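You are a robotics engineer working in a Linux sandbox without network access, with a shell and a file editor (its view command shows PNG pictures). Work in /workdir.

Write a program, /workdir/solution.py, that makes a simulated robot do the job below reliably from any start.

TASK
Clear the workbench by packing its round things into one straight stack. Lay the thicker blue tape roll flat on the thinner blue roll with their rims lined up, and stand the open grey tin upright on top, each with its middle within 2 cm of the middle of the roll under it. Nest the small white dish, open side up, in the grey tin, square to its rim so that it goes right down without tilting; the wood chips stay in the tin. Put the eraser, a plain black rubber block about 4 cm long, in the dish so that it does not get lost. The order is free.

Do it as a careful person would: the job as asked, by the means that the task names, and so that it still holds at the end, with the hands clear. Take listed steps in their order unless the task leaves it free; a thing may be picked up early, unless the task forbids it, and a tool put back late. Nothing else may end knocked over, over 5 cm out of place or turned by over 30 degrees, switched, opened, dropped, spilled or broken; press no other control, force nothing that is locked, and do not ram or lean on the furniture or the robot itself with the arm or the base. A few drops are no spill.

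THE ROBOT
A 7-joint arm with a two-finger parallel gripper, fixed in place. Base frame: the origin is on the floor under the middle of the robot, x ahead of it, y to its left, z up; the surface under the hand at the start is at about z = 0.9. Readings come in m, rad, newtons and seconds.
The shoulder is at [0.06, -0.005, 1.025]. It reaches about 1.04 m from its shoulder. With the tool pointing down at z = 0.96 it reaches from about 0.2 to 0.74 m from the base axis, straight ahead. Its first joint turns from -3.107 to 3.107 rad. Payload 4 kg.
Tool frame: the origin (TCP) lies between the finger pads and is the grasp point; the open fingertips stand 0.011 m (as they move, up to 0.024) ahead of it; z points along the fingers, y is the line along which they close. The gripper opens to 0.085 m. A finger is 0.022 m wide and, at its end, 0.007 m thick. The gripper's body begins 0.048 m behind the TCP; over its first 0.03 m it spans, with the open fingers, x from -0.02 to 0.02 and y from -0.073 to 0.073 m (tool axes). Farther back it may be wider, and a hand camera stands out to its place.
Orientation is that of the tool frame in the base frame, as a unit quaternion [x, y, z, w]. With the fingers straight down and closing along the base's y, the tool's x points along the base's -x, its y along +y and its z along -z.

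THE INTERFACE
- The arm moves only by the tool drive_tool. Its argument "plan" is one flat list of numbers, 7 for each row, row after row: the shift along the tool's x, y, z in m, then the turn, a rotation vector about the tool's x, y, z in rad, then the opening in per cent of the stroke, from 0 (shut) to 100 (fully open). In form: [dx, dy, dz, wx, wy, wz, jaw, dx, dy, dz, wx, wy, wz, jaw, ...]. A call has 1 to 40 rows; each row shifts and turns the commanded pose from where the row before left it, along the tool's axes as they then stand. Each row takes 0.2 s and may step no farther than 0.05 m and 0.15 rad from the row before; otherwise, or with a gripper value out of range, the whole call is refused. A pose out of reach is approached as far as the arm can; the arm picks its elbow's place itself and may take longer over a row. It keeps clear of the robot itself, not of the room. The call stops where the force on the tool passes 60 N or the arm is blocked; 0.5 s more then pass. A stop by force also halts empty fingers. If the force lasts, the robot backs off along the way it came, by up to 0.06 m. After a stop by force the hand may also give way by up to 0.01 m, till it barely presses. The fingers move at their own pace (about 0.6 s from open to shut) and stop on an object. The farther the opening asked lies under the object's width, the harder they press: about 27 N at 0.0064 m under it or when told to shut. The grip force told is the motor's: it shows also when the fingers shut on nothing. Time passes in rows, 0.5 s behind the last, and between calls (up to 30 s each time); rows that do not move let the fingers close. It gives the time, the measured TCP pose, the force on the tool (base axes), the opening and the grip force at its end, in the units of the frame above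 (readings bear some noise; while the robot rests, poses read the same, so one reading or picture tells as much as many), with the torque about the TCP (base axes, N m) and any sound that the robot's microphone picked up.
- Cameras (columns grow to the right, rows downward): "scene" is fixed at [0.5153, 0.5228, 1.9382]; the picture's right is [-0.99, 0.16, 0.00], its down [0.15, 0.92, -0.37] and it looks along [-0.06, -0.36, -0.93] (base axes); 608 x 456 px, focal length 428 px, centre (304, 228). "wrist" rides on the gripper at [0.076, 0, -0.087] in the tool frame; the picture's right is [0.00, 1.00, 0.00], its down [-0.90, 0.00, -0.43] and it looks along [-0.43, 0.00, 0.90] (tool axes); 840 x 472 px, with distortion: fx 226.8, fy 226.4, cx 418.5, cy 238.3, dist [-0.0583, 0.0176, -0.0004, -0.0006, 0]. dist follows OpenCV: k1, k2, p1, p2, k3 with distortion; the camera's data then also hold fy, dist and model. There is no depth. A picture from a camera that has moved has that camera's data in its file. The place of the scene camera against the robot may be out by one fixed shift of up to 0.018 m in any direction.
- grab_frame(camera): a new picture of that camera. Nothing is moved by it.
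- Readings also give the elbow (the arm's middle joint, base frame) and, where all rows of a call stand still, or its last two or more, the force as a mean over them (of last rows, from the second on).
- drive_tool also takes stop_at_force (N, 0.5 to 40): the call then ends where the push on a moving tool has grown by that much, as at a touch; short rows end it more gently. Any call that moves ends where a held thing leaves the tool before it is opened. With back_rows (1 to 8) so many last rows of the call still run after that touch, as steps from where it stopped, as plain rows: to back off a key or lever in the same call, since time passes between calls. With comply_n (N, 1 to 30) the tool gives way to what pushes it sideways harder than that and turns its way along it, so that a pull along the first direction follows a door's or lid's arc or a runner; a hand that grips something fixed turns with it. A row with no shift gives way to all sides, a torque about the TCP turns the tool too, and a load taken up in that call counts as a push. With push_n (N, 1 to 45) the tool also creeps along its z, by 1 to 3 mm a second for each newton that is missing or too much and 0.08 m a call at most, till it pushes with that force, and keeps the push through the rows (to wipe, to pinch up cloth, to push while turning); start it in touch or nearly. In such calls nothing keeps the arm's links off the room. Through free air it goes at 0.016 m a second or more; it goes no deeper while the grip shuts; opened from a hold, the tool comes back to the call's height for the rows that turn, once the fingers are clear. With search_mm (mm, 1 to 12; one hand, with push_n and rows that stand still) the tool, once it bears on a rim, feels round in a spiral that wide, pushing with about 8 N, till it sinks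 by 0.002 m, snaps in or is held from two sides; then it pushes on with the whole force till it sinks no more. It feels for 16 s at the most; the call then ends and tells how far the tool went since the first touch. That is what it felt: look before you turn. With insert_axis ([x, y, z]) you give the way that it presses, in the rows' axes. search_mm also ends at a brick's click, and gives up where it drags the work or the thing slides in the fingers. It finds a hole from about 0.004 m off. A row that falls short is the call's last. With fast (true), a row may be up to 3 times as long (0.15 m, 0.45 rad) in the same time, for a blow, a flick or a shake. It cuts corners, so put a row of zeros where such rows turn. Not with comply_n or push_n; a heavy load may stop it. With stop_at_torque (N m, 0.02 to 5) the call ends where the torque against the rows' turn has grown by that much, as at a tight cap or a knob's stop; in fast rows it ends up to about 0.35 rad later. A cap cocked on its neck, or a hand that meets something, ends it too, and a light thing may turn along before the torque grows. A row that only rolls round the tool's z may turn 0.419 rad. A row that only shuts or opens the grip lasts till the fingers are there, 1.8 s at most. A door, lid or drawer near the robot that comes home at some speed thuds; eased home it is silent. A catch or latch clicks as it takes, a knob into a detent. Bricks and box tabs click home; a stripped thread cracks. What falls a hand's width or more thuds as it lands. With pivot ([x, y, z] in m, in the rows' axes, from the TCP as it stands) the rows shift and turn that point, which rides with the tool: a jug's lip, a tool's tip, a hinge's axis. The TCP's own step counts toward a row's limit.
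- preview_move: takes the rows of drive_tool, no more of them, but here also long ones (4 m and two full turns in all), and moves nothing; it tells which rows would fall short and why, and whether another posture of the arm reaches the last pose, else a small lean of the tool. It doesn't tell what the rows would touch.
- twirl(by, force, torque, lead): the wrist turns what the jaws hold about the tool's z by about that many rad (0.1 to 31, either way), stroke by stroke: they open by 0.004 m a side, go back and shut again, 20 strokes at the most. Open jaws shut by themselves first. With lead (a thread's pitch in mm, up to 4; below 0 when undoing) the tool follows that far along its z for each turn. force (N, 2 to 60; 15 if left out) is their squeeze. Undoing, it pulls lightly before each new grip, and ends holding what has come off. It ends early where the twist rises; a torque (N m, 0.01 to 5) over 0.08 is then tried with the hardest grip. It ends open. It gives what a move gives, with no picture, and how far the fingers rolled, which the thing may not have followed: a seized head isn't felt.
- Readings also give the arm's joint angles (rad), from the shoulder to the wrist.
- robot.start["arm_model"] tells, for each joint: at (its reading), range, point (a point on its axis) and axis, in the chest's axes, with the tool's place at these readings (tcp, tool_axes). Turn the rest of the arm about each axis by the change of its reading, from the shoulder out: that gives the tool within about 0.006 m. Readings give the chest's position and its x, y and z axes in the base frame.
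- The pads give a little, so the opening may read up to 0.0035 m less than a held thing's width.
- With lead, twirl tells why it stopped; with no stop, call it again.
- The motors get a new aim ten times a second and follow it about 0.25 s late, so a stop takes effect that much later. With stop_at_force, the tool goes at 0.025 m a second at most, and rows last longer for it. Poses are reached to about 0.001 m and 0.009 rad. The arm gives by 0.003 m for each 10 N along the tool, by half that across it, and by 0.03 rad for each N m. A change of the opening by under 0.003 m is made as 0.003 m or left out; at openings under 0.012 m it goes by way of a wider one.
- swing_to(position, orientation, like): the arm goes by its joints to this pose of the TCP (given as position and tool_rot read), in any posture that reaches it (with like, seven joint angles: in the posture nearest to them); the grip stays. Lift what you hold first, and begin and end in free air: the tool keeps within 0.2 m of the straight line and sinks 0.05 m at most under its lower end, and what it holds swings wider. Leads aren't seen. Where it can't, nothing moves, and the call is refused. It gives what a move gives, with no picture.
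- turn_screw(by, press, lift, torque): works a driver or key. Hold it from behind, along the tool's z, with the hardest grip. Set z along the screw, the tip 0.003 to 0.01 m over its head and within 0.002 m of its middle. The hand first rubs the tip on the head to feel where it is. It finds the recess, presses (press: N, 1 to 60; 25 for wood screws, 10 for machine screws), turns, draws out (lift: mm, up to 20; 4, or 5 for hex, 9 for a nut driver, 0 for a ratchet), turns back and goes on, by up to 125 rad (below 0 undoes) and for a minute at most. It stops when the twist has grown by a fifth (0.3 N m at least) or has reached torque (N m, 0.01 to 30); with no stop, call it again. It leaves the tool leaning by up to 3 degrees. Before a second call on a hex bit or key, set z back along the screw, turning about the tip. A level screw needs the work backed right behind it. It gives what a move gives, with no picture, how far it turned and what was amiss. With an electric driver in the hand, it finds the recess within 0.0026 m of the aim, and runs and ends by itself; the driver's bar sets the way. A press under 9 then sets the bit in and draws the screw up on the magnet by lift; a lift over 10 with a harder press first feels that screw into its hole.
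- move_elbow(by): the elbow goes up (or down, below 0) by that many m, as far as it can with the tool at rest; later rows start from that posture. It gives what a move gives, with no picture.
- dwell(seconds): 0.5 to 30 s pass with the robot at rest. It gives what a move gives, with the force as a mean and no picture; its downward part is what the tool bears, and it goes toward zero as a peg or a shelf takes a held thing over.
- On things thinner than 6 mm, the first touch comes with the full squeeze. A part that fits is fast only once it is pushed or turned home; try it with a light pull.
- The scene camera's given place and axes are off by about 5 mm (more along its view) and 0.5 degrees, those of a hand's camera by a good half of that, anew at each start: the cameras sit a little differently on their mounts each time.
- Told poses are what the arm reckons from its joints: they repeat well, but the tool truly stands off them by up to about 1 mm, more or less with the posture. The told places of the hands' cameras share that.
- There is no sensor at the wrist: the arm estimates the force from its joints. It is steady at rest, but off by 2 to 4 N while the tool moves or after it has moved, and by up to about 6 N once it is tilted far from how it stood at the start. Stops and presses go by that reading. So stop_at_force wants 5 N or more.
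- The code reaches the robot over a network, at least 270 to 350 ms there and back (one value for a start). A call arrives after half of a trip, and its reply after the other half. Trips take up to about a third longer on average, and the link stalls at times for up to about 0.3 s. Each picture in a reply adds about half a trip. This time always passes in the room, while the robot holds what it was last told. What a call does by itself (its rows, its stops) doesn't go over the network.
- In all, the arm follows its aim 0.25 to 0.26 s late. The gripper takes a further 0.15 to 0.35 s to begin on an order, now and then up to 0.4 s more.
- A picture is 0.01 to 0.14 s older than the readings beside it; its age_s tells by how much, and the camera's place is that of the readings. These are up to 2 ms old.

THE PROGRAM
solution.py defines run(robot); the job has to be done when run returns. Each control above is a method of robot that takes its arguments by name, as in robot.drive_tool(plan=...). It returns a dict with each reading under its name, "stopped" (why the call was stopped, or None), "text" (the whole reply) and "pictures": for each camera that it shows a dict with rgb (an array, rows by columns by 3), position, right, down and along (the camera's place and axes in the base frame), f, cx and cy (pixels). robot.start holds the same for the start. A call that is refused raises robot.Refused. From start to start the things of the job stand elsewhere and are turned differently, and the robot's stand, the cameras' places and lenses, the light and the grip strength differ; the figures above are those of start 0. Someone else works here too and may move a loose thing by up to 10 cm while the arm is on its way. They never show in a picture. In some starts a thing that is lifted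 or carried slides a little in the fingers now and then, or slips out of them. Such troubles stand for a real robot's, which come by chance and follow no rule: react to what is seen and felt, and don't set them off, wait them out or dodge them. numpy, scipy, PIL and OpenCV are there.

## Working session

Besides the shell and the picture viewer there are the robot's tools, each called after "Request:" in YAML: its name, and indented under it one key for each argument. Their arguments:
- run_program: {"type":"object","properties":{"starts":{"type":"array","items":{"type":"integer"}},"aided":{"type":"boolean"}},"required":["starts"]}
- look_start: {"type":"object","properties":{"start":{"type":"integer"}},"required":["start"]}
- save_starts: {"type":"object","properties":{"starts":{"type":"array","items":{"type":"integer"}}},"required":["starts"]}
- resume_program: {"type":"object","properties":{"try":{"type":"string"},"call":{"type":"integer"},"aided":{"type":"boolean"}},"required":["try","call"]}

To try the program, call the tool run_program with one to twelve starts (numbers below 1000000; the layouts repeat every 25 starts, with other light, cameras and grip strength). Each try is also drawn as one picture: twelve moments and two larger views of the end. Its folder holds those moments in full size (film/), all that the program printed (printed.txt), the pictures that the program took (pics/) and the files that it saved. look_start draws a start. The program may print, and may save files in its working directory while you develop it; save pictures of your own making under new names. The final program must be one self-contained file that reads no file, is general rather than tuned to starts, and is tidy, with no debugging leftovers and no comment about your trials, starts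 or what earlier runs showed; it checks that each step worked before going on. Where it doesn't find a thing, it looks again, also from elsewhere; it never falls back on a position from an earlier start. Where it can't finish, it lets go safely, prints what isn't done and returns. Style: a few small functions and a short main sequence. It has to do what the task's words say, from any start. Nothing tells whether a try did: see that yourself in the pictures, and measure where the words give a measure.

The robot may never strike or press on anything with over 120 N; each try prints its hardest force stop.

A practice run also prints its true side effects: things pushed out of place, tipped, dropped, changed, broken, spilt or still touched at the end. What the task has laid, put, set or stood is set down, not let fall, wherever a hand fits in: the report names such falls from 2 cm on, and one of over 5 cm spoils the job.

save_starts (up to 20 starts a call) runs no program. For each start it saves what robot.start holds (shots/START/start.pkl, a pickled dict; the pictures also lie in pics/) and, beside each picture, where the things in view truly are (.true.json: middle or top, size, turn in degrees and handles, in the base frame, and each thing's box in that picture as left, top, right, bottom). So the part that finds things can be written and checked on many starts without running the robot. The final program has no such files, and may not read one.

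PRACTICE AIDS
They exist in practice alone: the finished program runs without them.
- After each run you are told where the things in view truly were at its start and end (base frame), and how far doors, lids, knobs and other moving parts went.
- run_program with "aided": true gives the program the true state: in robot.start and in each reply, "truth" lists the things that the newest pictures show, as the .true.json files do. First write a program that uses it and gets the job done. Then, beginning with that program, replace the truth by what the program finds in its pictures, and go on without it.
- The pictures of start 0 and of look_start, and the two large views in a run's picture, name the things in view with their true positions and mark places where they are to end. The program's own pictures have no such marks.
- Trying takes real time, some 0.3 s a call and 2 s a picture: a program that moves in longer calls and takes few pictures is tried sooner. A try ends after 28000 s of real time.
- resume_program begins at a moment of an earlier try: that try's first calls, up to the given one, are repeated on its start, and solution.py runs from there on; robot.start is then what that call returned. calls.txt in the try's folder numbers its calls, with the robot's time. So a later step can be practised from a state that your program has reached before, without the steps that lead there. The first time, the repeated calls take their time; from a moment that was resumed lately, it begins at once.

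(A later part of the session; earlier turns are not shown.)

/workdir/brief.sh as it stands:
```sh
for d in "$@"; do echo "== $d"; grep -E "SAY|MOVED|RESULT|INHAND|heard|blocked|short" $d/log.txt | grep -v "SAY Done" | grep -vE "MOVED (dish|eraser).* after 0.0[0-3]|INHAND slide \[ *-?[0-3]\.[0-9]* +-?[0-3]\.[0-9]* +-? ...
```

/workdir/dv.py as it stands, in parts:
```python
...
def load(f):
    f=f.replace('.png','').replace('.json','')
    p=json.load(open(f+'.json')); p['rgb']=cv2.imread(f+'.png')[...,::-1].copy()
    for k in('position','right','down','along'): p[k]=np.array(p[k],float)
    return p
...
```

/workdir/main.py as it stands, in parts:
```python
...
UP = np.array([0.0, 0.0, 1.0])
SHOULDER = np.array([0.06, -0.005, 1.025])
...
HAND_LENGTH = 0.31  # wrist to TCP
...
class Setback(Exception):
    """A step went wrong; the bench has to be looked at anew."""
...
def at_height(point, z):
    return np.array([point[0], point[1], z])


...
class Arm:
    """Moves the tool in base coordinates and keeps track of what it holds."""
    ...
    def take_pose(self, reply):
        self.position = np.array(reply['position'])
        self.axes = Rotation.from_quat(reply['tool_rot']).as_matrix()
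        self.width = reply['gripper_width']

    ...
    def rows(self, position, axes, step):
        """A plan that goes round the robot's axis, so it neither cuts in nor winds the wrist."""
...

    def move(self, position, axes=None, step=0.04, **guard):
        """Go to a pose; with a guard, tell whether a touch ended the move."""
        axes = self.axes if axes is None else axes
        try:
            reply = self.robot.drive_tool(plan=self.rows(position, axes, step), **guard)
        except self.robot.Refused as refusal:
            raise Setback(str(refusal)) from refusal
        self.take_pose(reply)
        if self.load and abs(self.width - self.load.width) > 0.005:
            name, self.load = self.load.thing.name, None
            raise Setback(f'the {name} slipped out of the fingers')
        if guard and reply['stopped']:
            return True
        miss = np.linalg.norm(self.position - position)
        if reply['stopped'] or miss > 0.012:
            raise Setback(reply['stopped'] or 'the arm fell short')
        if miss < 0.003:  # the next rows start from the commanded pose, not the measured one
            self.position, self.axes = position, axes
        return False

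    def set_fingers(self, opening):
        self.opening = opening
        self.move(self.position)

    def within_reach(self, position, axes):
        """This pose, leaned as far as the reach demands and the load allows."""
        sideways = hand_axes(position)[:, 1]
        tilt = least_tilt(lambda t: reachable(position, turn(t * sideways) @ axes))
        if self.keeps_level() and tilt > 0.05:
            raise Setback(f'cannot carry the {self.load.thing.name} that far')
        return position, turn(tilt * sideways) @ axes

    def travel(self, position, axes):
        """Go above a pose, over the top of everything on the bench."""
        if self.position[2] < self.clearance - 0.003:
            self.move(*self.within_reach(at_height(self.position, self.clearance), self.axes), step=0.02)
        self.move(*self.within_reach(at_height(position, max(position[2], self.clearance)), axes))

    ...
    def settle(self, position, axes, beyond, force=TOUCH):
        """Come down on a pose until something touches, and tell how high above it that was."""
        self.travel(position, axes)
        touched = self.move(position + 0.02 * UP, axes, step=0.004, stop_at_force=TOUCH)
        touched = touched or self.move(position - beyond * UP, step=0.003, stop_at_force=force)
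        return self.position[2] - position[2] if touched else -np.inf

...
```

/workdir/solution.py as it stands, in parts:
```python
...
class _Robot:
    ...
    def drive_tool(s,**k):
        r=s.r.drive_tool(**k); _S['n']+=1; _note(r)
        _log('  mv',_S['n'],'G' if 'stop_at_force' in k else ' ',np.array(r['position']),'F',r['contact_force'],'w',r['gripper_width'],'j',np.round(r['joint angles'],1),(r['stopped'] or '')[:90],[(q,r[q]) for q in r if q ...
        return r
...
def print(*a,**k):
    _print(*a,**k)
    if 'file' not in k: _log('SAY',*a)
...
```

Request:
run_program:
  starts: [107,109,111,105]
  aided: true

```text
start 107: the program ran to its end; ended at 282 s after 158 calls; force stops 0; side effects: none; picture: runs/023_start107/film.png
truly, at the start (base frame, m): blue masking tape roll middle [0.48, 0.37, 0.971], turned -45.0 degrees; masking tape middle [0.691, 0.308, 0.912], turned -53.0 degrees; scrap tin middle [0.794, 0.081, 0.93], turned -115.0 degrees; white oil dish middle [0.585, -0.007, 0.918], turned -113.0 degrees; black eraser middle [0.303, 0.592, 0.914], turned -39.0 degrees; inner handscrew handle middle [0.38, 0.39, 0.927], turned to -0.0 degrees (shut 0.0, open 360.0); blue pencil middle [0.381, 0.32, 0.906], turned -117.0 degrees; mahogany offcut middle [0.228, 0.281, 0.933], turned -90.0 degrees; wooden handscrew clamp middle [0.438, 0.387, 0.925], turned -108.0 degrees; fret spacing card middle [0.425, 0.21, 0.902], turned -107.0 degrees; handscrew jaw middle [0.49, 0.386, 0.925], turned to -0.0 degrees (shut -12.0, open 38.0); spiral notepad middle [0.336, 0.428, 0.905], turned -111.0 degrees; outer handscrew handle middle [0.553, 0.333, 0.926], turned to -0.0 degrees (shut 0.0, open 360.0); loose ebony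 fretboard middle [0.268, 0.483, 0.912], turned -132.0 degrees; green bench mat middle [0.247, 0.483, 0.901], turned -45.0 degrees; small glue bottle middle [0.246, 0.52, 0.911], turned -133.0 degrees
truly, at the end (base frame, m): blue masking tape roll middle [0.693, 0.312, 0.949], turned -59.0 degrees; masking tape middle [0.691, 0.308, 0.912], turned -52.0 degrees; scrap tin middle [0.695, 0.305, 1.003], turned -102.0 degrees; white oil dish middle [0.695, 0.305, 1.018], turned -94.0 degrees; black eraser middle [0.695, 0.305, 1.01], turned -163.0 degrees; fret spacing card middle [0.425, 0.21, 0.902], turned -107.0 degrees; outer handscrew handle middle [0.553, 0.333, 0.926], turned to -0.0 degrees (shut 0.0, open 360.0); blue pencil middle [0.381, 0.32, 0.906], turned -117.0 degrees; wooden handscrew clamp middle [0.438, 0.387, 0.925], turned -108.0 degrees; handscrew jaw middle [0.49, 0.386, 0.925], turned to -0.0 degrees (shut -12.0, open 38.0); inner handscrew handle middle [0.38, 0.39, 0.927], turned to 0.0 degrees (shut 0.0, open 360.0); mahogany offcut middle [0.228, 0.281, 0.933], turned -90.0 degrees; spiral notepad middle [0.336, 0.428, 0.905], turned -111.0 degrees; loose ebony fretboard middle [0.268, 0.483, 0.912], turned -132.0 degrees
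truly, parts that move: inner handscrew handle turns from 0 (shut) to 360 (open) degrees: -0 at the start, -0 to -0 on the way, 0 at the end; handscrew jaw turns from -12 (shut) to 38 (open) degrees: -0 at the start, -0 to -0 on the way, -0 at the end; outer handscrew handle turns from 0 (shut) to 360 (open) degrees: -0 at the start, -0 to -0 on the way, -0 at the end; blue bar clamp jaw slides from 0 (shut) to 420 (open) mm: 0 at the start, 0 to 0 on the way, 0 at the end; blue bar clamp handle turns from 0 (shut) to 360 (open) degrees: -0 at the start, -0 to -0 on the way, -0 at the end
Setback: the tin did not come to rest on the thick roll
Done.

start 109: the program ran to its end; ended at 236 s after 131 calls; force stops 0; side effects: none; picture: runs/023_start109/film.png
truly, at the start (base frame, m): blue masking tape roll middle [0.48, 0.441, 0.971], turned -45.0 degrees; masking tape middle [0.677, 0.303, 0.912], turned 97.0 degrees; scrap tin middle [0.794, 0.127, 0.93], turned 61.0 degrees; white oil dish middle [0.549, 0.149, 0.918], turned 29.0 degrees; black eraser middle [0.303, 0.663, 0.914], turned -39.0 degrees; fret spacing card middle [0.425, 0.281, 0.902], turned -107.0 degrees; mahogany offcut middle [0.228, 0.352, 0.933], turned -90.0 degrees; blue pencil middle [0.381, 0.391, 0.906], turned -117.0 degrees; outer handscrew handle middle [0.553, 0.404, 0.926], turned to -0.0 degrees (shut 0.0, open 360.0)
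truly, at the end (base frame, m): blue masking tape roll middle [0.676, 0.307, 0.949], turned -61.0 degrees; masking tape middle [0.677, 0.303, 0.912], turned 97.0 degrees; scrap tin middle [0.679, 0.303, 1.003], turned 78.0 degrees; white oil dish middle [0.679, 0.303, 1.019], turned 39.0 degrees; black eraser middle [0.678, 0.304, 1.01], turned -152.0 degrees; fret spacing card middle [0.425, 0.281, 0.902], turned -107.0 degrees; outer handscrew handle middle [0.553, 0.404, 0.926], turned to -0.0 degrees (shut 0.0, open 360.0); blue pencil middle [0.381, 0.391, 0.906], turned -117.0 degrees; wooden handscrew clamp middle [0.438, 0.458, 0.925], turned -108.0 degrees; handscrew jaw middle [0.49, 0.456, 0.925], turned to -0.0 degrees (shut -12.0, open 38.0); mahogany offcut middle [0.228, 0.352, 0.933], turned -90.0 degrees; inner handscrew handle middle [0.38, 0.461, 0.927], turned to 0.0 degrees (shut 0.0, open 360.0); spiral notepad middle [0.336, 0.499, 0.905], turned -111.0 degrees
truly, parts that move: outer handscrew handle turns from 0 (shut) to 360 (open) degrees: -0 at the start, -0 to -0 on the way, -0 at the end; handscrew jaw turns from -12 (shut) to 38 (open) degrees: -0 at the start, -0 to -0 on the way, -0 at the end; inner handscrew handle turns from 0 (shut) to 360 (open) degrees: -0 at the start, -0 to -0 on the way, 0 at the end
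Done.

start 111: the program ran to its end; ended at 219 s after 117 calls; force stops 0; side effects: none; picture: runs/023_start111/film.png
truly, at the start (base frame, m): blue masking tape roll middle [0.511, -0.339, 0.971], turned -135.0 degrees; masking tape middle [0.255, -0.714, 0.912], turned 27.0 degrees; scrap tin middle [0.05, -0.583, 0.93], turned 15.0 degrees; white oil dish middle [0.218, -0.423, 0.918], turned -86.0 degrees; black eraser middle [0.733, -0.162, 0.914], turned -129.0 degrees; wood chip middle [0.046, -0.566, 0.908], turned 23.0 degrees; wood chip middle [0.05, -0.583, 0.908], turned 19.0 degrees; wood chip middle [0.055, -0.601, 0.908], turned 15.0 degrees; fret spacing card middle [0.352, -0.283, 0.902], turned 163.0 degrees; blue bar clamp jaw middle [0.004, -0.407, 0.734], slid to 0.0 (shut 0.0, open 0.42); blue bar clamp handle middle [-0.036, -0.447, 0.747], turned to -0.0 degrees (shut 0.0, open 360.0); outer handscrew handle middle [0.475, -0.412, 0.926], turned to -0.0 degrees (shut 0.0, open 360.0)
truly, at the end (base frame, m): blue masking tape roll middle [0.255, -0.714, 0.949], turned -169.0 degrees; masking tape middle [0.255, -0.714, 0.912], turned 27.0 degrees; scrap tin middle [0.25, -0.714, 1.003], turned 29.0 degrees; white oil dish middle [0.25, -0.713, 1.014], turned -100.0 degrees; black eraser middle [0.251, -0.712, 1.006], turned 97.0 degrees; fret spacing card middle [0.352, -0.283, 0.902], turned 163.0 degrees; outer handscrew handle middle [0.475, -0.412, 0.926], turned to -0.0 degrees (shut 0.0, open 360.0)
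truly, parts that move: blue bar clamp jaw slides from 0 (shut) to 420 (open) mm: 0 at the start, 0 to 0 on the way, 0 at the end; blue bar clamp handle turns from 0 (shut) to 360 (open) degrees: -0 at the start, -0 to -0 on the way, -0 at the end; outer handscrew handle turns from 0 (shut) to 360 (open) degrees: -0 at the start, -0 to -0 on the way, -0 at the end; inner handscrew handle turns from 0 (shut) to 360 (open) degrees: -0 at the start, -0 to -0 on the way, 0 at the end; handscrew jaw turns from -12 (shut) to 38 (open) degrees: -0 at the start, -0 to -0 on the way, -0 at the end
Done.

start 105: the program ran to its end; ended at 210 s after 119 calls; force stops 0; side effects: none; picture: runs/023_start105/film.png
truly, at the start (base frame, m): blue masking tape roll middle [0.48, 0.37, 0.971], turned -45.0 degrees; masking tape middle [0.786, 0.058, 0.912], turned -65.0 degrees; scrap tin middle [0.672, -0.025, 0.93], turned -172.0 degrees; white oil dish middle [0.643, 0.17, 0.918], turned -33.0 degrees; black eraser middle [0.303, 0.592, 0.914], turned -39.0 degrees; fret spacing card middle [0.425, 0.211, 0.902], turned -107.0 degrees; mahogany offcut middle [0.228, 0.282, 0.933], turned -90.0 degrees; blue pencil middle [0.381, 0.32, 0.906], turned -117.0 degrees; wood chip middle [0.669, -0.007, 0.908], turned -172.0 degrees; wood chip middle [0.672, -0.025, 0.908], turned -168.0 degrees; wooden handscrew clamp middle [0.438, 0.387, 0.925], turned -108.0 degrees; outer handscrew handle middle [0.553, 0.333, 0.926], turned to -0.0 degrees (shut 0.0, open 360.0); inner handscrew handle middle [0.38, 0.39, 0.927], turned to -0.0 degrees (shut 0.0, open 360.0); wood chip middle [0.674, -0.043, 0.908], turned -164.0 degrees; handscrew jaw middle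 [0.49, 0.386, 0.925], turned to -0.0 degrees (shut -12.0, open 38.0); blue bar clamp middle [0.46, -0.049, 0.734], turned -45.0 degrees
truly, at the end (base frame, m): blue masking tape roll middle [0.789, 0.061, 0.949], turned -79.0 degrees; masking tape middle [0.786, 0.058, 0.912], turned -65.0 degrees; scrap tin middle [0.79, 0.057, 1.003], turned -166.0 degrees; white oil dish middle [0.79, 0.057, 1.018], turned -43.0 degrees; black eraser middle [0.789, 0.057, 1.009], turned -173.0 degrees; fret spacing card middle [0.425, 0.211, 0.902], turned -107.0 degrees; outer handscrew handle middle [0.553, 0.333, 0.926], turned to -0.0 degrees (shut 0.0, open 360.0); blue pencil middle [0.381, 0.32, 0.906], turned -117.0 degrees; handscrew jaw middle [0.49, 0.386, 0.925], turned to -0.0 degrees (shut -12.0, open 38.0); wooden handscrew clamp middle [0.438, 0.387, 0.925], turned -108.0 degrees
truly, parts that move: outer handscrew handle turns from 0 (shut) to 360 (open) degrees: -0 at the start, -0 to -0 on the way, -0 at the end; inner handscrew handle turns from 0 (shut) to 360 (open) degrees: -0 at the start, -0 to -0 on the way, 0 at the end; handscrew jaw turns from -12 (shut) to 38 (open) degrees: -0 at the start, -0 to -0 on the way, -0 at the end; blue bar clamp pad slides from 0 (shut) to 25 (open) mm: -0 at the start, -0 to -0 on the way, -0 at the end; blue bar clamp handle turns from 0 (shut) to 360 (open) degrees: -0 at the start, -0 to -0 on the way, -0 at the end; blue bar clamp jaw slides from 0 (shut) to 420 (open) mm: 0 at the start, 0 to 0 on the way, 0 at the end
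Done.
```

```bash
cd /workdir && bash brief.sh runs/023*; for s in 107 109; do echo == $s; awk '{printf "%s:%s:%s ", $1,$2,substr($4,1,2)}' runs/022_start$s/calls.txt | fold -w 220; echo; done; ls runs/022_start107/pics | head -80 | tr '\n' ' '; grep -B12 -A3 "did not come" runs/023_start107/log.txt | sed 's/  */ /g; s/\[ /[/g' | cut -c1-150;  grep -A12 "did not come" runs/023_start107/log.txt | grep -E "INHAND|SETTLE"
```

```text
== runs/023_start105
210.0 RESULT thick roll [3. 3. 37.] t0 tin [1. -4. 54.] t0 dish [0. 0. 15.] t1 eraser [-1. 0. -9.] t1
== runs/023_start107
190.2 MOVED tin [0.793, 0.081, 0.93] [0.788, 0.073, 0.93] tilt 0 tcp before 0.071 after 0.051
190.2 MOVED eraser [0.793, 0.081, 0.937] [0.787, 0.073, 0.937] tilt 1 tcp before 0.064 after 0.044
229.2 SAY Setback: the tin did not come to rest on the thick roll
238.2 INHAND slide [-0.6 -1.6 -20.4] tin [0.784, 0.073, 0.931] t2
274.0 INHAND slide [-1.1 -1.4 -5.8] tin [0.695, 0.305, 1.005] t3
282.3 RESULT thick roll [2. 4. 37.] t0 tin [2. -7. 54.] t0 dish [0. 0. 15.] t1 eraser [0. 0. -8.] t1
== runs/023_start109
136.9 INHAND slide [-1.9 -0.5 4.4] eraser [0.547, 0.15, 0.913] t4
236.0 RESULT thick roll [-1. 4. 37.] t0 tin [3. -4. 54.] t0 dish [0. 0. 16.] t1 eraser [-1. 1. -9.] t1
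== runs/023_start111
218.9 RESULT thick roll [0. 0. 37.] t0 tin [-5. 0. 54.] t0 dish [0. 1. 11.] t1 eraser [1. 1. -8.] t1
== 107
1:7.6:sw 2:7.9:gr 3:12.0:dr 4:12.3:gr 5:13.8:dr 6:14.2:gr 7:16.5:dr 8:16.8:gr 9:20.4:dr 10:20.8:gr 11:24.2:dr 12:24.6:gr 13:28.0:dr 14:28.4:gr 15:32.0:dr 16:32.4:gr 17:33.0:gr 18:36.1:dr 19:36.4:gr 20:37.8:dr 21:38.2:gr 
22:40.6:dr 23:41.0:gr 24:42.3:dr 25:42.7:gr 26:44.4:dr 27:46.6:dr 28:48.9:dr 29:50.6:dr 30:52.1:dr 31:53.3:dr 32:54.9:dr 33:55.3:gr 34:57.0:dr 35:60.4:dr 36:63.0:dr 37:64.5:dr 38:66.2:dr 39:67.4:dr 40:68.9:dr 41:69.2:gr 
42:69.8:gr 43:73.1:dr 44:73.4:gr 45:75.7:dr 46:76.0:gr 47:77.5:dr 48:77.8:gr 49:78.4:gr 50:82.6:dr 51:83.0:gr 52:85.2:dr 53:85.5:gr 54:87.6:dr 55:87.9:gr 56:90.4:dr 57:90.7:gr 58:91.9:dr 59:92.3:gr 60:95.3:dr 61:95.7:gr 
62:97.6:dr 63:97.9:gr 64:98.5:gr 65:101.4:dr 66:101.8:gr 67:107.9:dr 68:108.2:gr 69:112.2:dr 70:117.8:dr 71:120.3:dr 72:121.3:dr 73:122.8:dr 74:124.2:dr 75:126.1:dr 76:131.1:dr 77:131.5:gr 78:133.1:dr 79:138.6:dr 80:141.
6:dr 81:142.7:dr 82:144.1:dr 83:145.8:dr 84:147.6:dr 85:149.6:dr 86:149.9:gr 87:151.2:dr 88:151.5:gr 89:153.8:dr 90:158.8:dr 91:161.1:dr 92:162.5:dr 93:164.2:dr 94:166.0:dr 95:168.0:dr 96:168.3:gr 97:170.7:dr 98:174.0:dr
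 99:176.6:dr 100:178.1:dr 101:179.7:dr 102:181.8:dr 103:183.3:dr 104:183.7:gr 105:185.9:dr 106:188.8:dr 107:191.8:dr 108:193.2:dr 109:194.2:dr 110:196.3:dr 111:196.6:gr 112:198.4:dr 113:202.8:dr 114:205.1:dr 115:207.3:dr
 116:208.7:dr 117:211.1:dr 118:213.7:dr 119:214.1:gr 120:216.6:dr 121:218.4:dr 122:221.4:dr 123:222.9:dr 124:224.6:dr 125:225.8:dr 126:227.4:dr 127:227.8:gr 128:229.8:dr 
== 109
1:7.7:sw 2:8.0:gr 3:11.9:dr 4:12.2:gr 5:13.5:dr 6:13.9:gr 7:16.9:dr 8:17.3:gr 9:21.6:dr 10:21.9:gr 11:25.4:dr 12:25.7:gr 13:29.1:dr 14:29.5:gr 15:33.1:dr 16:33.5:gr 17:34.1:gr 18:37.0:dr 19:37.4:gr 20:40.5:dr 21:40.8:gr 
22:42.8:dr 23:43.2:gr 24:44.9:dr 25:47.3:dr 26:49.7:dr 27:51.4:dr 28:53.0:dr 29:54.4:dr 30:56.2:dr 31:56.7:gr 32:58.4:dr 33:61.8:dr 34:64.4:dr 35:65.8:dr 36:67.5:dr 37:68.8:dr 38:70.3:dr 39:70.6:gr 40:71.3:gr 41:73.9:dr 
42:74.3:gr 43:76.0:dr 44:76.4:gr 45:79.1:dr 46:79.4:gr 47:83.2:dr 48:83.6:gr 49:85.0:dr 50:85.4:gr 51:88.5:dr 52:88.8:gr 53:91.4:dr 54:91.7:gr 55:92.3:gr 56:95.0:dr 57:95.3:gr 58:95.8:gr 59:99.2:dr 60:99.5:gr 61:104.4:dr
 62:104.8:gr 63:106.3:dr 64:106.6:gr 65:109.6:dr 66:114.7:dr 67:117.8:dr 68:118.9:dr 69:120.3:dr 70:121.8:dr 71:123.7:dr 72:128.1:dr 73:128.4:gr 74:130.0:dr 75:135.6:dr 76:138.7:dr 77:139.7:dr 78:141.4:dr 79:143.1:dr 80:
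144.8:dr 81:146.1:dr 82:146.5:gr 83:147.8:dr 84:148.1:gr 85:150.3:dr 86:155.3:dr 87:157.6:dr 88:159.1:dr 89:160.6:dr 90:162.3:dr 91:164.1:dr 92:164.4:gr 93:166.3:dr 94:169.6:dr 95:172.3:dr 96:173.8:dr 97:175.4:dr 98:176.
6:dr 99:178.8:dr 100:179.2:gr 101:182.4:dr 102:185.2:dr 103:188.7:dr 104:190.2:dr 105:192.5:dr 106:192.9:gr 107:195.9:dr 108:198.9:dr 109:202.0:dr 110:203.4:dr 111:204.5:dr 112:206.6:dr 113:207.0:gr 114:209.4:dr 115:213.
9:dr 116:216.2:dr 117:217.6:dr 118:219.1:dr 119:220.7:dr 120:223.1:dr 121:223.5:gr 122:225.2:dr 123:226.4:dr 124:229.4:dr 125:230.8:dr 126:232.5:dr 127:233.8:dr 128:235.4:dr 129:235.8:gr 130:238.6:dr 
000_scene.json 000_scene.png 000_wrist.json 000_wrist.png 003_scene.json 003_scene.png 005_wrist.json 005_wrist.png 008_wrist.json 008_wrist.png 010_wrist.json 010_wrist.png 013_wrist.json 013_wrist.png 015_wrist.json 015_wrist.png 018_wrist.json 018_wrist.png 020_wrist.json 020_wrist.png 021_scene.json 021_scene.png 023_wrist.json 023_wrist.png 025_wrist.json 025_wrist.png 028_wrist.json 028_wrist.png 030_wrist.json 030_wrist.png 040_wrist.json 040_wrist.png 051_wrist.json 051_wrist.png 052_scene.json 052_scene.png 054_wrist.json 054_wrist.png 057_wrist.json 057_wrist.png 059_wrist.json 059_wrist.png 060_scene.json 060_scene.png 062_wrist.json 062_wrist.png 065_wrist.json 065_wrist.png 067_wrist.json 067_wrist.png 070_wrist.json 070_wrist.png 072_wrist.json 072_wrist.png 074_wrist.json 074_wrist.png 077_wrist.json 077_wrist.png 078_scene.json 078_scene.png 080_wrist.json 080_wrist.png 083_wrist.json 083_wrist.png 095_wrist.json 095_wrist.png 106_wrist.json 106_wrist.png 108_wrist.json 108_wrist.png 118_wrist.json 118_wrist.png 127_wrist.json 127_wrist.png 135_wrist.json 135_wrist.png 145_wrist.json 145_wrist.png 154_wrist.json 154_wrist.png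 217.2 SETTLE -inf -
218.6 mv 122 [0.787 0.0747 0.947 ] F [0.3, 0.2, 3.1] w 0.0789 j [0.3 0.9 0.6 0.9 -0.5 1.2 0.2] 
220.2 mv 123 [0.7867 0.0746 0.9728] F [0.5, -1.4, 0.7] w 0.0784 j [0.3 0.9 0.6 0.8 -0.5 1.2 0.2] 
220.2 PICKED tool tilt 18 w 0.0784 tin [0.788, 0.074, 0.93] t0
221.9 mv 124 [0.7869 0.0747 1.0379] F [2.0, 0.0, -1.4] w 0.0784 j [0.2 0.9 0.6 0.6 -0.5 1.4 0.2] 
224.3 mv 125 [0.5954 0.2635 1.0538] F [2.0, -0.6, -0.9] w 0.0784 j [0.8 0.5 0.5 1.3 -0.3 1.1 0.2] 
224.3 fit thick roll moved [-0.1 0. 1.9] err [-0.2 1. 0.9] share 1.00
224.3 FOUND thick roll [0.6918 0.312 0.9739] err [-0.2 1. 0.9] calls 3
226.5 mv 127 [0.6935 0.3066 1.0444] F [-1.1, -1.3, 7.0] w 0.0784 j [0.6 0.8 0.5 0.8 -0.4 1.3 0.2] 
227.5 mv 128 G [0.6944 0.3068 1.0438] F [-0.6, -1.4, 7.9] w 0.0784 j [0.6 0.8 0.5 0.8 -0.4 1.3 0.2] 
229.2 mv 129 G [0.6956 0.3062 1.0419] F [1.2, 0.6, -0.1] w 0.078 j [0.6 0.8 0.5 0.8 -0.4 1.3 0.2] stopped in row 4: the force on the tool changed by a
229.2 SETTLE 19.6 tin
229.2 SAY Setback: the tin did not come to rest on the thick roll
232.2 mv 130 [0.7859 0.0751 1.0411] F [0.8, -0.1, -0.9] w 0.078 j [0.2 0.9 0.5 0.6 -0.4 1.4 0.1] 
236.6 mv 131 G [0.7843 0.0748 0.9698] F [1.0, 0.1, 3.2] w 0.078 j [0.3 0.9 0.5 0.8 -0.5 1.2 0.2] 
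238.2 mv 132 G [0.7846 0.0746 0.9698] F [0.8, -0.4, 2.2] w 0.078 j [0.3 0.9 0.5 0.8 -0.5 1.2 0.2] stopped in row 4: the force on the tool changed by a
238.2 SETTLE 21.4 tin
238.2 INHAND slide [ -0.6  -1.6 -20.4] tin [0.784, 0.073, 0.931] t2
```

```bash
cd /workdir && awk '$1>178 && $1<212' runs/023_start107/log.txt | sed 's/  */ /g; s/\[ /[/g' | cut -c1-160; cat main.py > solution.py; cat >> solution.py <<'E'

def run(robot):
    np.set_printoptions(precision=4,suppress=True)
    arm=Arm(robot); arm.opening=0.07
    print(robot.start['text'][:700])
    for k in range(2):
        p,a=arm.within_reach(at_height(arm.position,arm.clearance),arm.axes)
        print('from',arm.position,arm.axes[:,2],'to',p,a[:,2],np.linalg.norm(p-HAND_LENGTH*a[:,2]-SHOULDER))
        plan=arm.rows(p,a,0.02)
        print(robot.preview_move(plan=plan)['text'][:400])
        r=robot.drive_tool(plan=plan); print(r['text'][:700]); arm.take_pose(r)
E
```

```text
178.4 mv 101 [0.7937 0.0814 1.0128] F [1.0, 0.2, 1.3] w 0.0852 j [0.3 0.9 0.6 0.7 -0.5 1.3 0.2] 
178.4 LOOSE dish [0.794, 0.081, 0.945] t1
179.7 mv 102 [0.7944 0.082 1.0396] F [2.0, -0.8, 0.3] w 0.0852 j [0.3 0.9 0.6 0.6 -0.5 1.4 0.2] 
181.2 mv 103 [0.7121 0.0729 1.0397] F [0.7, -0.6, 2.0] w 0.0852 j [0.3 0.9 0.6 0.6 -0.5 1.7 0.2] 
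181.2 fit tin moved [-0.6 -1.2 -4.5] err [1.4 1.9 -4.5] share 1.00
181.2 FOUND tin [0.794 0.0829 0.96 ] err [1. 1.9 -0. ] chips 0.00 dark 0.19 calls 3
184.0 mv 105 [0.797 0.0814 1.0391] F [1.4, -0.8, 0.9] w 0.0653 j [0.4 1. 0.9 0.5 -0.5 1.4 -0.7] 
186.8 mv 106 G [0.797 0.0812 1.0001] F [1.5, -0.3, 0.7] w 0.0653 j [0.4 1. 0.8 0.6 -0.5 1.4 -0.6] 
190.2 MOVED tin [0.793, 0.081, 0.93] [0.788, 0.073, 0.93] tilt 0 tcp before 0.071 after 0.051
190.2 MOVED dish [0.794, 0.081, 0.945] [0.788, 0.074, 0.945] tilt 1 tcp before 0.056 after 0.036
190.2 MOVED eraser [0.793, 0.081, 0.937] [0.787, 0.073, 0.937] tilt 1 tcp before 0.064 after 0.044
190.2 mv 107 G [0.7976 0.0809 0.9809] F [1.2, -0.5, 1.2] w 0.0556 j [0.4 1. 0.8 0.6 -0.4 1.3 -0.6] stopped in row 11: the force on the tool changed by as much a
190.2 SETTLE 0.2 - PRESS dish [0.788, 0.074, 0.945] t1 | tin [0.788, 0.073, 0.93] t0
191.9 mv 108 [0.7973 0.0806 1.0392] F [1.5, 0.2, 0.7] w 0.07 j [0.4 1. 0.8 0.5 -0.4 1.4 -0.7] 
194.1 mv 109 [0.712 0.0733 1.0404] F [1.0, 0.8, 0.8] w 0.07 j [0.3 0.9 0.6 0.6 -0.5 1.7 0.2] 
194.1 fit tin moved [1. 1.9 -4.8] err [1. 1.3 -4.8] share 1.00
194.1 FOUND tin [0.7887 0.0745 0.96 ] err [0.7 1.5 -0. ] chips 0.00 dark 0.20 calls 3
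196.8 mv 111 [0.7907 0.0775 1.04 ] F [0.9, -0.3, 0.4] w 0.0648 j [0.1 0.9 0.4 0.5 -0.6 1.5 1. ] 
199.8 mv 112 G [0.7908 0.0776 1.0003] F [0.4, -0.9, 1.2] w 0.0648 j [0.1 0.9 0.4 0.6 -0.6 1.4 1. ] 
203.2 mv 113 G [0.7913 0.0771 0.9839] F [1.7, -0.7, 3.9] w 0.0653 j [0.1 0.9 0.3 0.6 -0.6 1.4 1. ] stopped in row 11: the force on the tool changed by as much a
203.2 SETTLE 3.3 - PRESS dish [0.788, 0.074, 0.945] t1 | tin [0.788, 0.074, 0.93] t0
204.7 mv 114 [0.7905 0.077 1.0381] F [1.4, -0.3, 0.8] w 0.0704 j [0.1 0.9 0.3 0.5 -0.6 1.5 0.9] 
206.7 mv 115 [0.7084 0.0651 1.0389] F [0.9, -0.3, 0.8] w 0.0704 j [0.2 0.9 0.5 0.5 -0.4 1.7 0.1] 
206.7 fit tin moved [3. -1.2 -4.6] err [0.7 1.9 -4.6] share 1.00
206.7 FOUND tin [0.7884 0.0748 0.96 ] err [0.4 1.8 -0. ] chips 0.00 dark 0.19 calls 3
208.3 mv 117 [0.7082 0.0657 1.0391] F [1.0, 0.1, 1.3] w 0.0704 j [0.2 0.9 0.5 0.5 -0.4 1.7 0.1] 
208.3 fit tin moved [-1.2 -1.6 -4.5] err [0.7 1.8 -4.5] share 1.00
208.3 FOUND tin [0.7884 0.0748 0.96 ] err [0.4 1.8 -0. ] chips 0.00 dark 0.20 calls 2
208.3 PICK tin
210.4 mv 119 [0.7883 0.0742 1.0376] F [1.3, -0.5, 0.9] w 0.0852 j [0.2 0.9 0.6 0.6 -0.5 1.4 0.2] 
```

Request:
resume_program:
  try: "022_start107"
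  call: 107

```text
start 107: the program ran to its end; ended at 195 s after 4 calls; force stops 0; side effects: none; picture: runs/024_start107/film.png
truly, at the start (base frame, m): blue masking tape roll middle [0.48, 0.37, 0.971], turned -45.0 degrees; masking tape middle [0.691, 0.308, 0.912], turned -53.0 degrees; scrap tin middle [0.794, 0.081, 0.93], turned -115.0 degrees; white oil dish middle [0.585, -0.007, 0.918], turned -113.0 degrees; black eraser middle [0.303, 0.592, 0.914], turned -39.0 degrees; inner handscrew handle middle [0.38, 0.39, 0.927], turned to -0.0 degrees (shut 0.0, open 360.0); blue pencil middle [0.381, 0.32, 0.906], turned -117.0 degrees; mahogany offcut middle [0.228, 0.281, 0.933], turned -90.0 degrees; wooden handscrew clamp middle [0.438, 0.387, 0.925], turned -108.0 degrees; fret spacing card middle [0.425, 0.21, 0.902], turned -107.0 degrees; handscrew jaw middle [0.49, 0.386, 0.925], turned to -0.0 degrees (shut -12.0, open 38.0); spiral notepad middle [0.336, 0.428, 0.905], turned -111.0 degrees; outer handscrew handle middle [0.553, 0.333, 0.926], turned to -0.0 degrees (shut 0.0, open 360.0); loose ebony fretboard middle [0.268, 0.483, 0.912], turned -132.0 degrees; green bench mat middle [0.247, 0.483, 0.901], turned -45.0 degrees; small glue bottle middle [0.246, 0.52, 0.911], turned -133.0 degrees
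truly, at the end (base frame, m): blue masking tape roll middle [0.693, 0.311, 0.949], turned -58.0 degrees; masking tape middle [0.691, 0.308, 0.912], turned -52.0 degrees; scrap tin middle [0.794, 0.081, 0.93], turned -115.0 degrees; white oil dish middle [0.794, 0.081, 0.945], turned -101.0 degrees; black eraser middle [0.792, 0.082, 0.937], turned -168.0 degrees; outer handscrew handle middle [0.553, 0.333, 0.926], turned to -0.0 degrees (shut 0.0, open 360.0); fret spacing card middle [0.425, 0.21, 0.902], turned -107.0 degrees; handscrew jaw middle [0.49, 0.386, 0.925], turned to -0.0 degrees (shut -12.0, open 38.0)
truly, parts that move: inner handscrew handle turns from 0 (shut) to 360 (open) degrees: -0 at the start, -0 to -0 on the way, 0 at the end; handscrew jaw turns from -12 (shut) to 38 (open) degrees: -0 at the start, -0 to -0 on the way, -0 at the end; outer handscrew handle turns from 0 (shut) to 360 (open) degrees: -0 at the start, -0 to -0 on the way, -0 at the end
time_s: 191.8
position: [0.7977, 0.0813, 0.9829]
tool_rot: [0.931, -0.305, 0.193, 0.059]
contact_force: [0.2, 0.4, 16.2]
ft_torque: [0.08, 0.15, -0.05]
gripper_width: 0.0677
grasp_force: 4.9
joint angles: [0.463, 1.011, 0.866, 0.658, -0.476, 1.319, -0.628]
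elbow: [0.3851, 0.1539, 1.2439]
joints allow a turn about the tool's z of: [2.618, -3.84]
chest position: [-0.0004, -0.0001, 1.0247]
chest axes: [[1.0, 0.0, 0.0004], [0.0, 1.0, 0.0], [-0.0004, 0.0, 1.0]]
from [0.7977 0.0813 0.9829] [ 0.3232 -0.2275 -0.9186] to [0.7977 0.0813 1.04  ] [ 0.3595 -0.2232 -0.9061] 0.7098851633928399
every row is in reach
time_s: 193.8
position: [0.7985, 0.0806, 1.0259]
tool_rot: [0.928, -0.306, 0.205, 0.053]
contact_force: [0.9, -1.0, 0.9]
ft_torque: [0.04, 0.08, 0.0]
gripper_width: 0.0707
grasp_force: 0.1
joint angles: [0.45, 0.981, 0.904, 0.583, -0.499, 1.393, -0.63]
elbow: [0.3809, 0.146, 1.2549]
joints allow a turn about the tool's z of: [2.443, -3.84]
chest position: [0.0, -0.0001, 1.0247]
chest axes: [[1.0, 0.0, 0.0], [0.0, 1.0, 0.0], [0.0, 0.0, 1.0]]
from [0.7985 0.0806 1.0259] [ 0.3482 -0.2239 -0.9103] to [0.7985 0.0806 1.04  ] [ 0.3482 -0.2239 -0.9103] 0.7141214578717834
every row is in reach
time_s: 195.2
position: [0.7978, 0.0802, 1.0398]
tool_rot: [0.928, -0.306, 0.205, 0.053]
contact_force: [0.7, -0.6, 0.1]
ft_torque: [-0.14, -0.02, -0.17]
gripper_width: 0.0707
grasp_force: 0.2
joint angles: [0.431, 0.977, 0.901, 0.527, -0.497, 1.438, -0.641]
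elbow: [0.383, 0.1401, 1.2561]
joints allow a turn about the tool's z of: [2.443, -3.84]
chest position: [0.0, -0.0001, 1.0247]
chest axes: [[1.0, 0.0, 0.0], [0.0, 1.0, 0.0], [0.0, 0.0, 1.0]]
```

```bash
cd /workdir && grep -m1 "changed by as much" runs/023_start107/log.txt | cut -c100-400; cat main.py > solution.py; cat >> solution.py <<'E'

def run(robot):
    np.set_printoptions(precision=4,suppress=True)
    arm=Arm(robot); arm.opening=0.07
    print(robot.start['stopped'])
    for k in range(3):
        p,a=arm.within_reach(at_height(arm.position,arm.clearance),arm.axes)
        plan=arm.rows(p,a,0.02)
        r=robot.drive_tool(plan=plan); print(len(plan)//7,p,r['time_s'],r['position'],r['stopped'],r['text'][600:]); arm.take_pose(r)
E
```

```text
0.4] stopped in row 8: the force on the tool changed by as much as was asked; the commanded pos 
```

Request:
resume_program:
  try: "022_start107"
  call: 107

```text
start 107: the program ran to its end; ended at 196 s after 3 calls; force stops 0; side effects: none; picture: runs/025_start107/film.png
truly, at the start (base frame, m): blue masking tape roll middle [0.48, 0.37, 0.971], turned -45.0 degrees; masking tape middle [0.691, 0.308, 0.912], turned -53.0 degrees; scrap tin middle [0.794, 0.081, 0.93], turned -115.0 degrees; white oil dish middle [0.585, -0.007, 0.918], turned -113.0 degrees; black eraser middle [0.303, 0.592, 0.914], turned -39.0 degrees; inner handscrew handle middle [0.38, 0.39, 0.927], turned to -0.0 degrees (shut 0.0, open 360.0); blue pencil middle [0.381, 0.32, 0.906], turned -117.0 degrees; mahogany offcut middle [0.228, 0.281, 0.933], turned -90.0 degrees; wooden handscrew clamp middle [0.438, 0.387, 0.925], turned -108.0 degrees; fret spacing card middle [0.425, 0.21, 0.902], turned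 -107.0 degrees; handscrew jaw middle [0.49, 0.386, 0.925], turned to -0.0 degrees (shut -12.0, open 38.0); spiral notepad middle [0.336, 0.428, 0.905], turned -111.0 degrees; outer handscrew handle middle [0.553, 0.333, 0.926], turned to -0.0 degrees (shut 0.0, open 360.0); loose ebony fretboard middle [0.268, 0.483, 0.912], turned -132.0 degrees; green bench mat middle [0.247, 0.483, 0.901], turned -45.0 degrees; small glue bottle middle [0.246, 0.52, 0.911], turned -133.0 degrees
truly, at the end (base frame, m): blue masking tape roll middle [0.693, 0.311, 0.949], turned -58.0 degrees; masking tape middle [0.691, 0.308, 0.912], turned -52.0 degrees; scrap tin middle [0.793, 0.081, 0.93], turned -115.0 degrees; white oil dish middle [0.793, 0.081, 0.945], turned -101.0 degrees; black eraser middle [0.792, 0.082, 0.937], turned -169.0 degrees; outer handscrew handle middle [0.553, 0.333, 0.926], turned to -0.0 degrees (shut 0.0, open 360.0); fret spacing card middle [0.425, 0.21, 0.902], turned -107.0 degrees; handscrew jaw middle [0.49, 0.386, 0.925], turned to -0.0 degrees (shut -12.0, open 38.0)
truly, parts that move: inner handscrew handle turns from 0 (shut) to 360 (open) degrees: -0 at the start, -0 to -0 on the way, -0 at the end; handscrew jaw turns from -12 (shut) to 38 (open) degrees: -0 at the start, -0 to -0 on the way, -0 at the end; outer handscrew handle turns from 0 (shut) to 360 (open) degrees: -0 at the start, -0 to -0 on the way, -0 at the end
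None
3 [0.7977 0.0813 1.04  ] 193.4 [0.7978, 0.081, 1.0259] None 
1 [0.7978 0.081  1.04  ] 195.2 [0.798, 0.0803, 1.0396] None 
1 [0.798  0.0803 1.04  ] 196.2 [0.798, 0.0803, 1.0397] None
```

```bash
cd /workdir && python3 - <<'E'
s=open('main.py').read()
a=s.index("    def move(self, position");b=s.index("    def set_fingers")
s=s[:a]+'''    def drive(self, plan, guard):
        """Run a plan, check that the load is still there, and tell what stopped it, if anything."""
        try:
            reply = self.robot.drive_tool(plan=plan, **guard)
        except self.robot.Refused as refusal:
            raise Setback(str(refusal)) from refusal
        self.take_pose(reply)
        if self.load and abs(self.width - self.load.width) > 0.005:
            name, self.load = self.load.thing.name, None
            raise Setback(f'the {name} slipped out of the fingers')
        return reply['stopped']

    def move(self, position, axes=None, step=0.04, **guard):
        """Go to a pose; with a guard, tell whether a touch ended the move."""
        axes = self.axes if axes is None else axes
        for _ in range(2):
            stopped = self.drive(self.rows(position, axes, step), guard)
            miss = np.linalg.norm(self.position - position)
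            if guard and (stopped or miss > 0.007):
                return True
            if stopped:
                raise Setback(stopped)
            if miss < 0.003:  # the next rows start from the commanded pose, not the measured one
                self.position, self.axes = position, axes
            if miss < 0.007:
                return False
        raise Setback('the arm fell short')

'''+s[b:]
a="""        self.travel(position, axes)
        touched = self.move(position + 0.02"""
b="""        self.travel(position + 0.03 * UP, axes)
        touched = self.move(position + 0.02"""
assert a in s
s=s.replace(a,b)
open('main.py','w').write(s)
E
sed -i 's/\[:90\]/[:60]/' debug.py; cat main.py debug.py > solution.py; python3 -c "import solution"; grep -h " mv .* G " runs/02[013]*/log.txt | wc -l
```

```text
462
```

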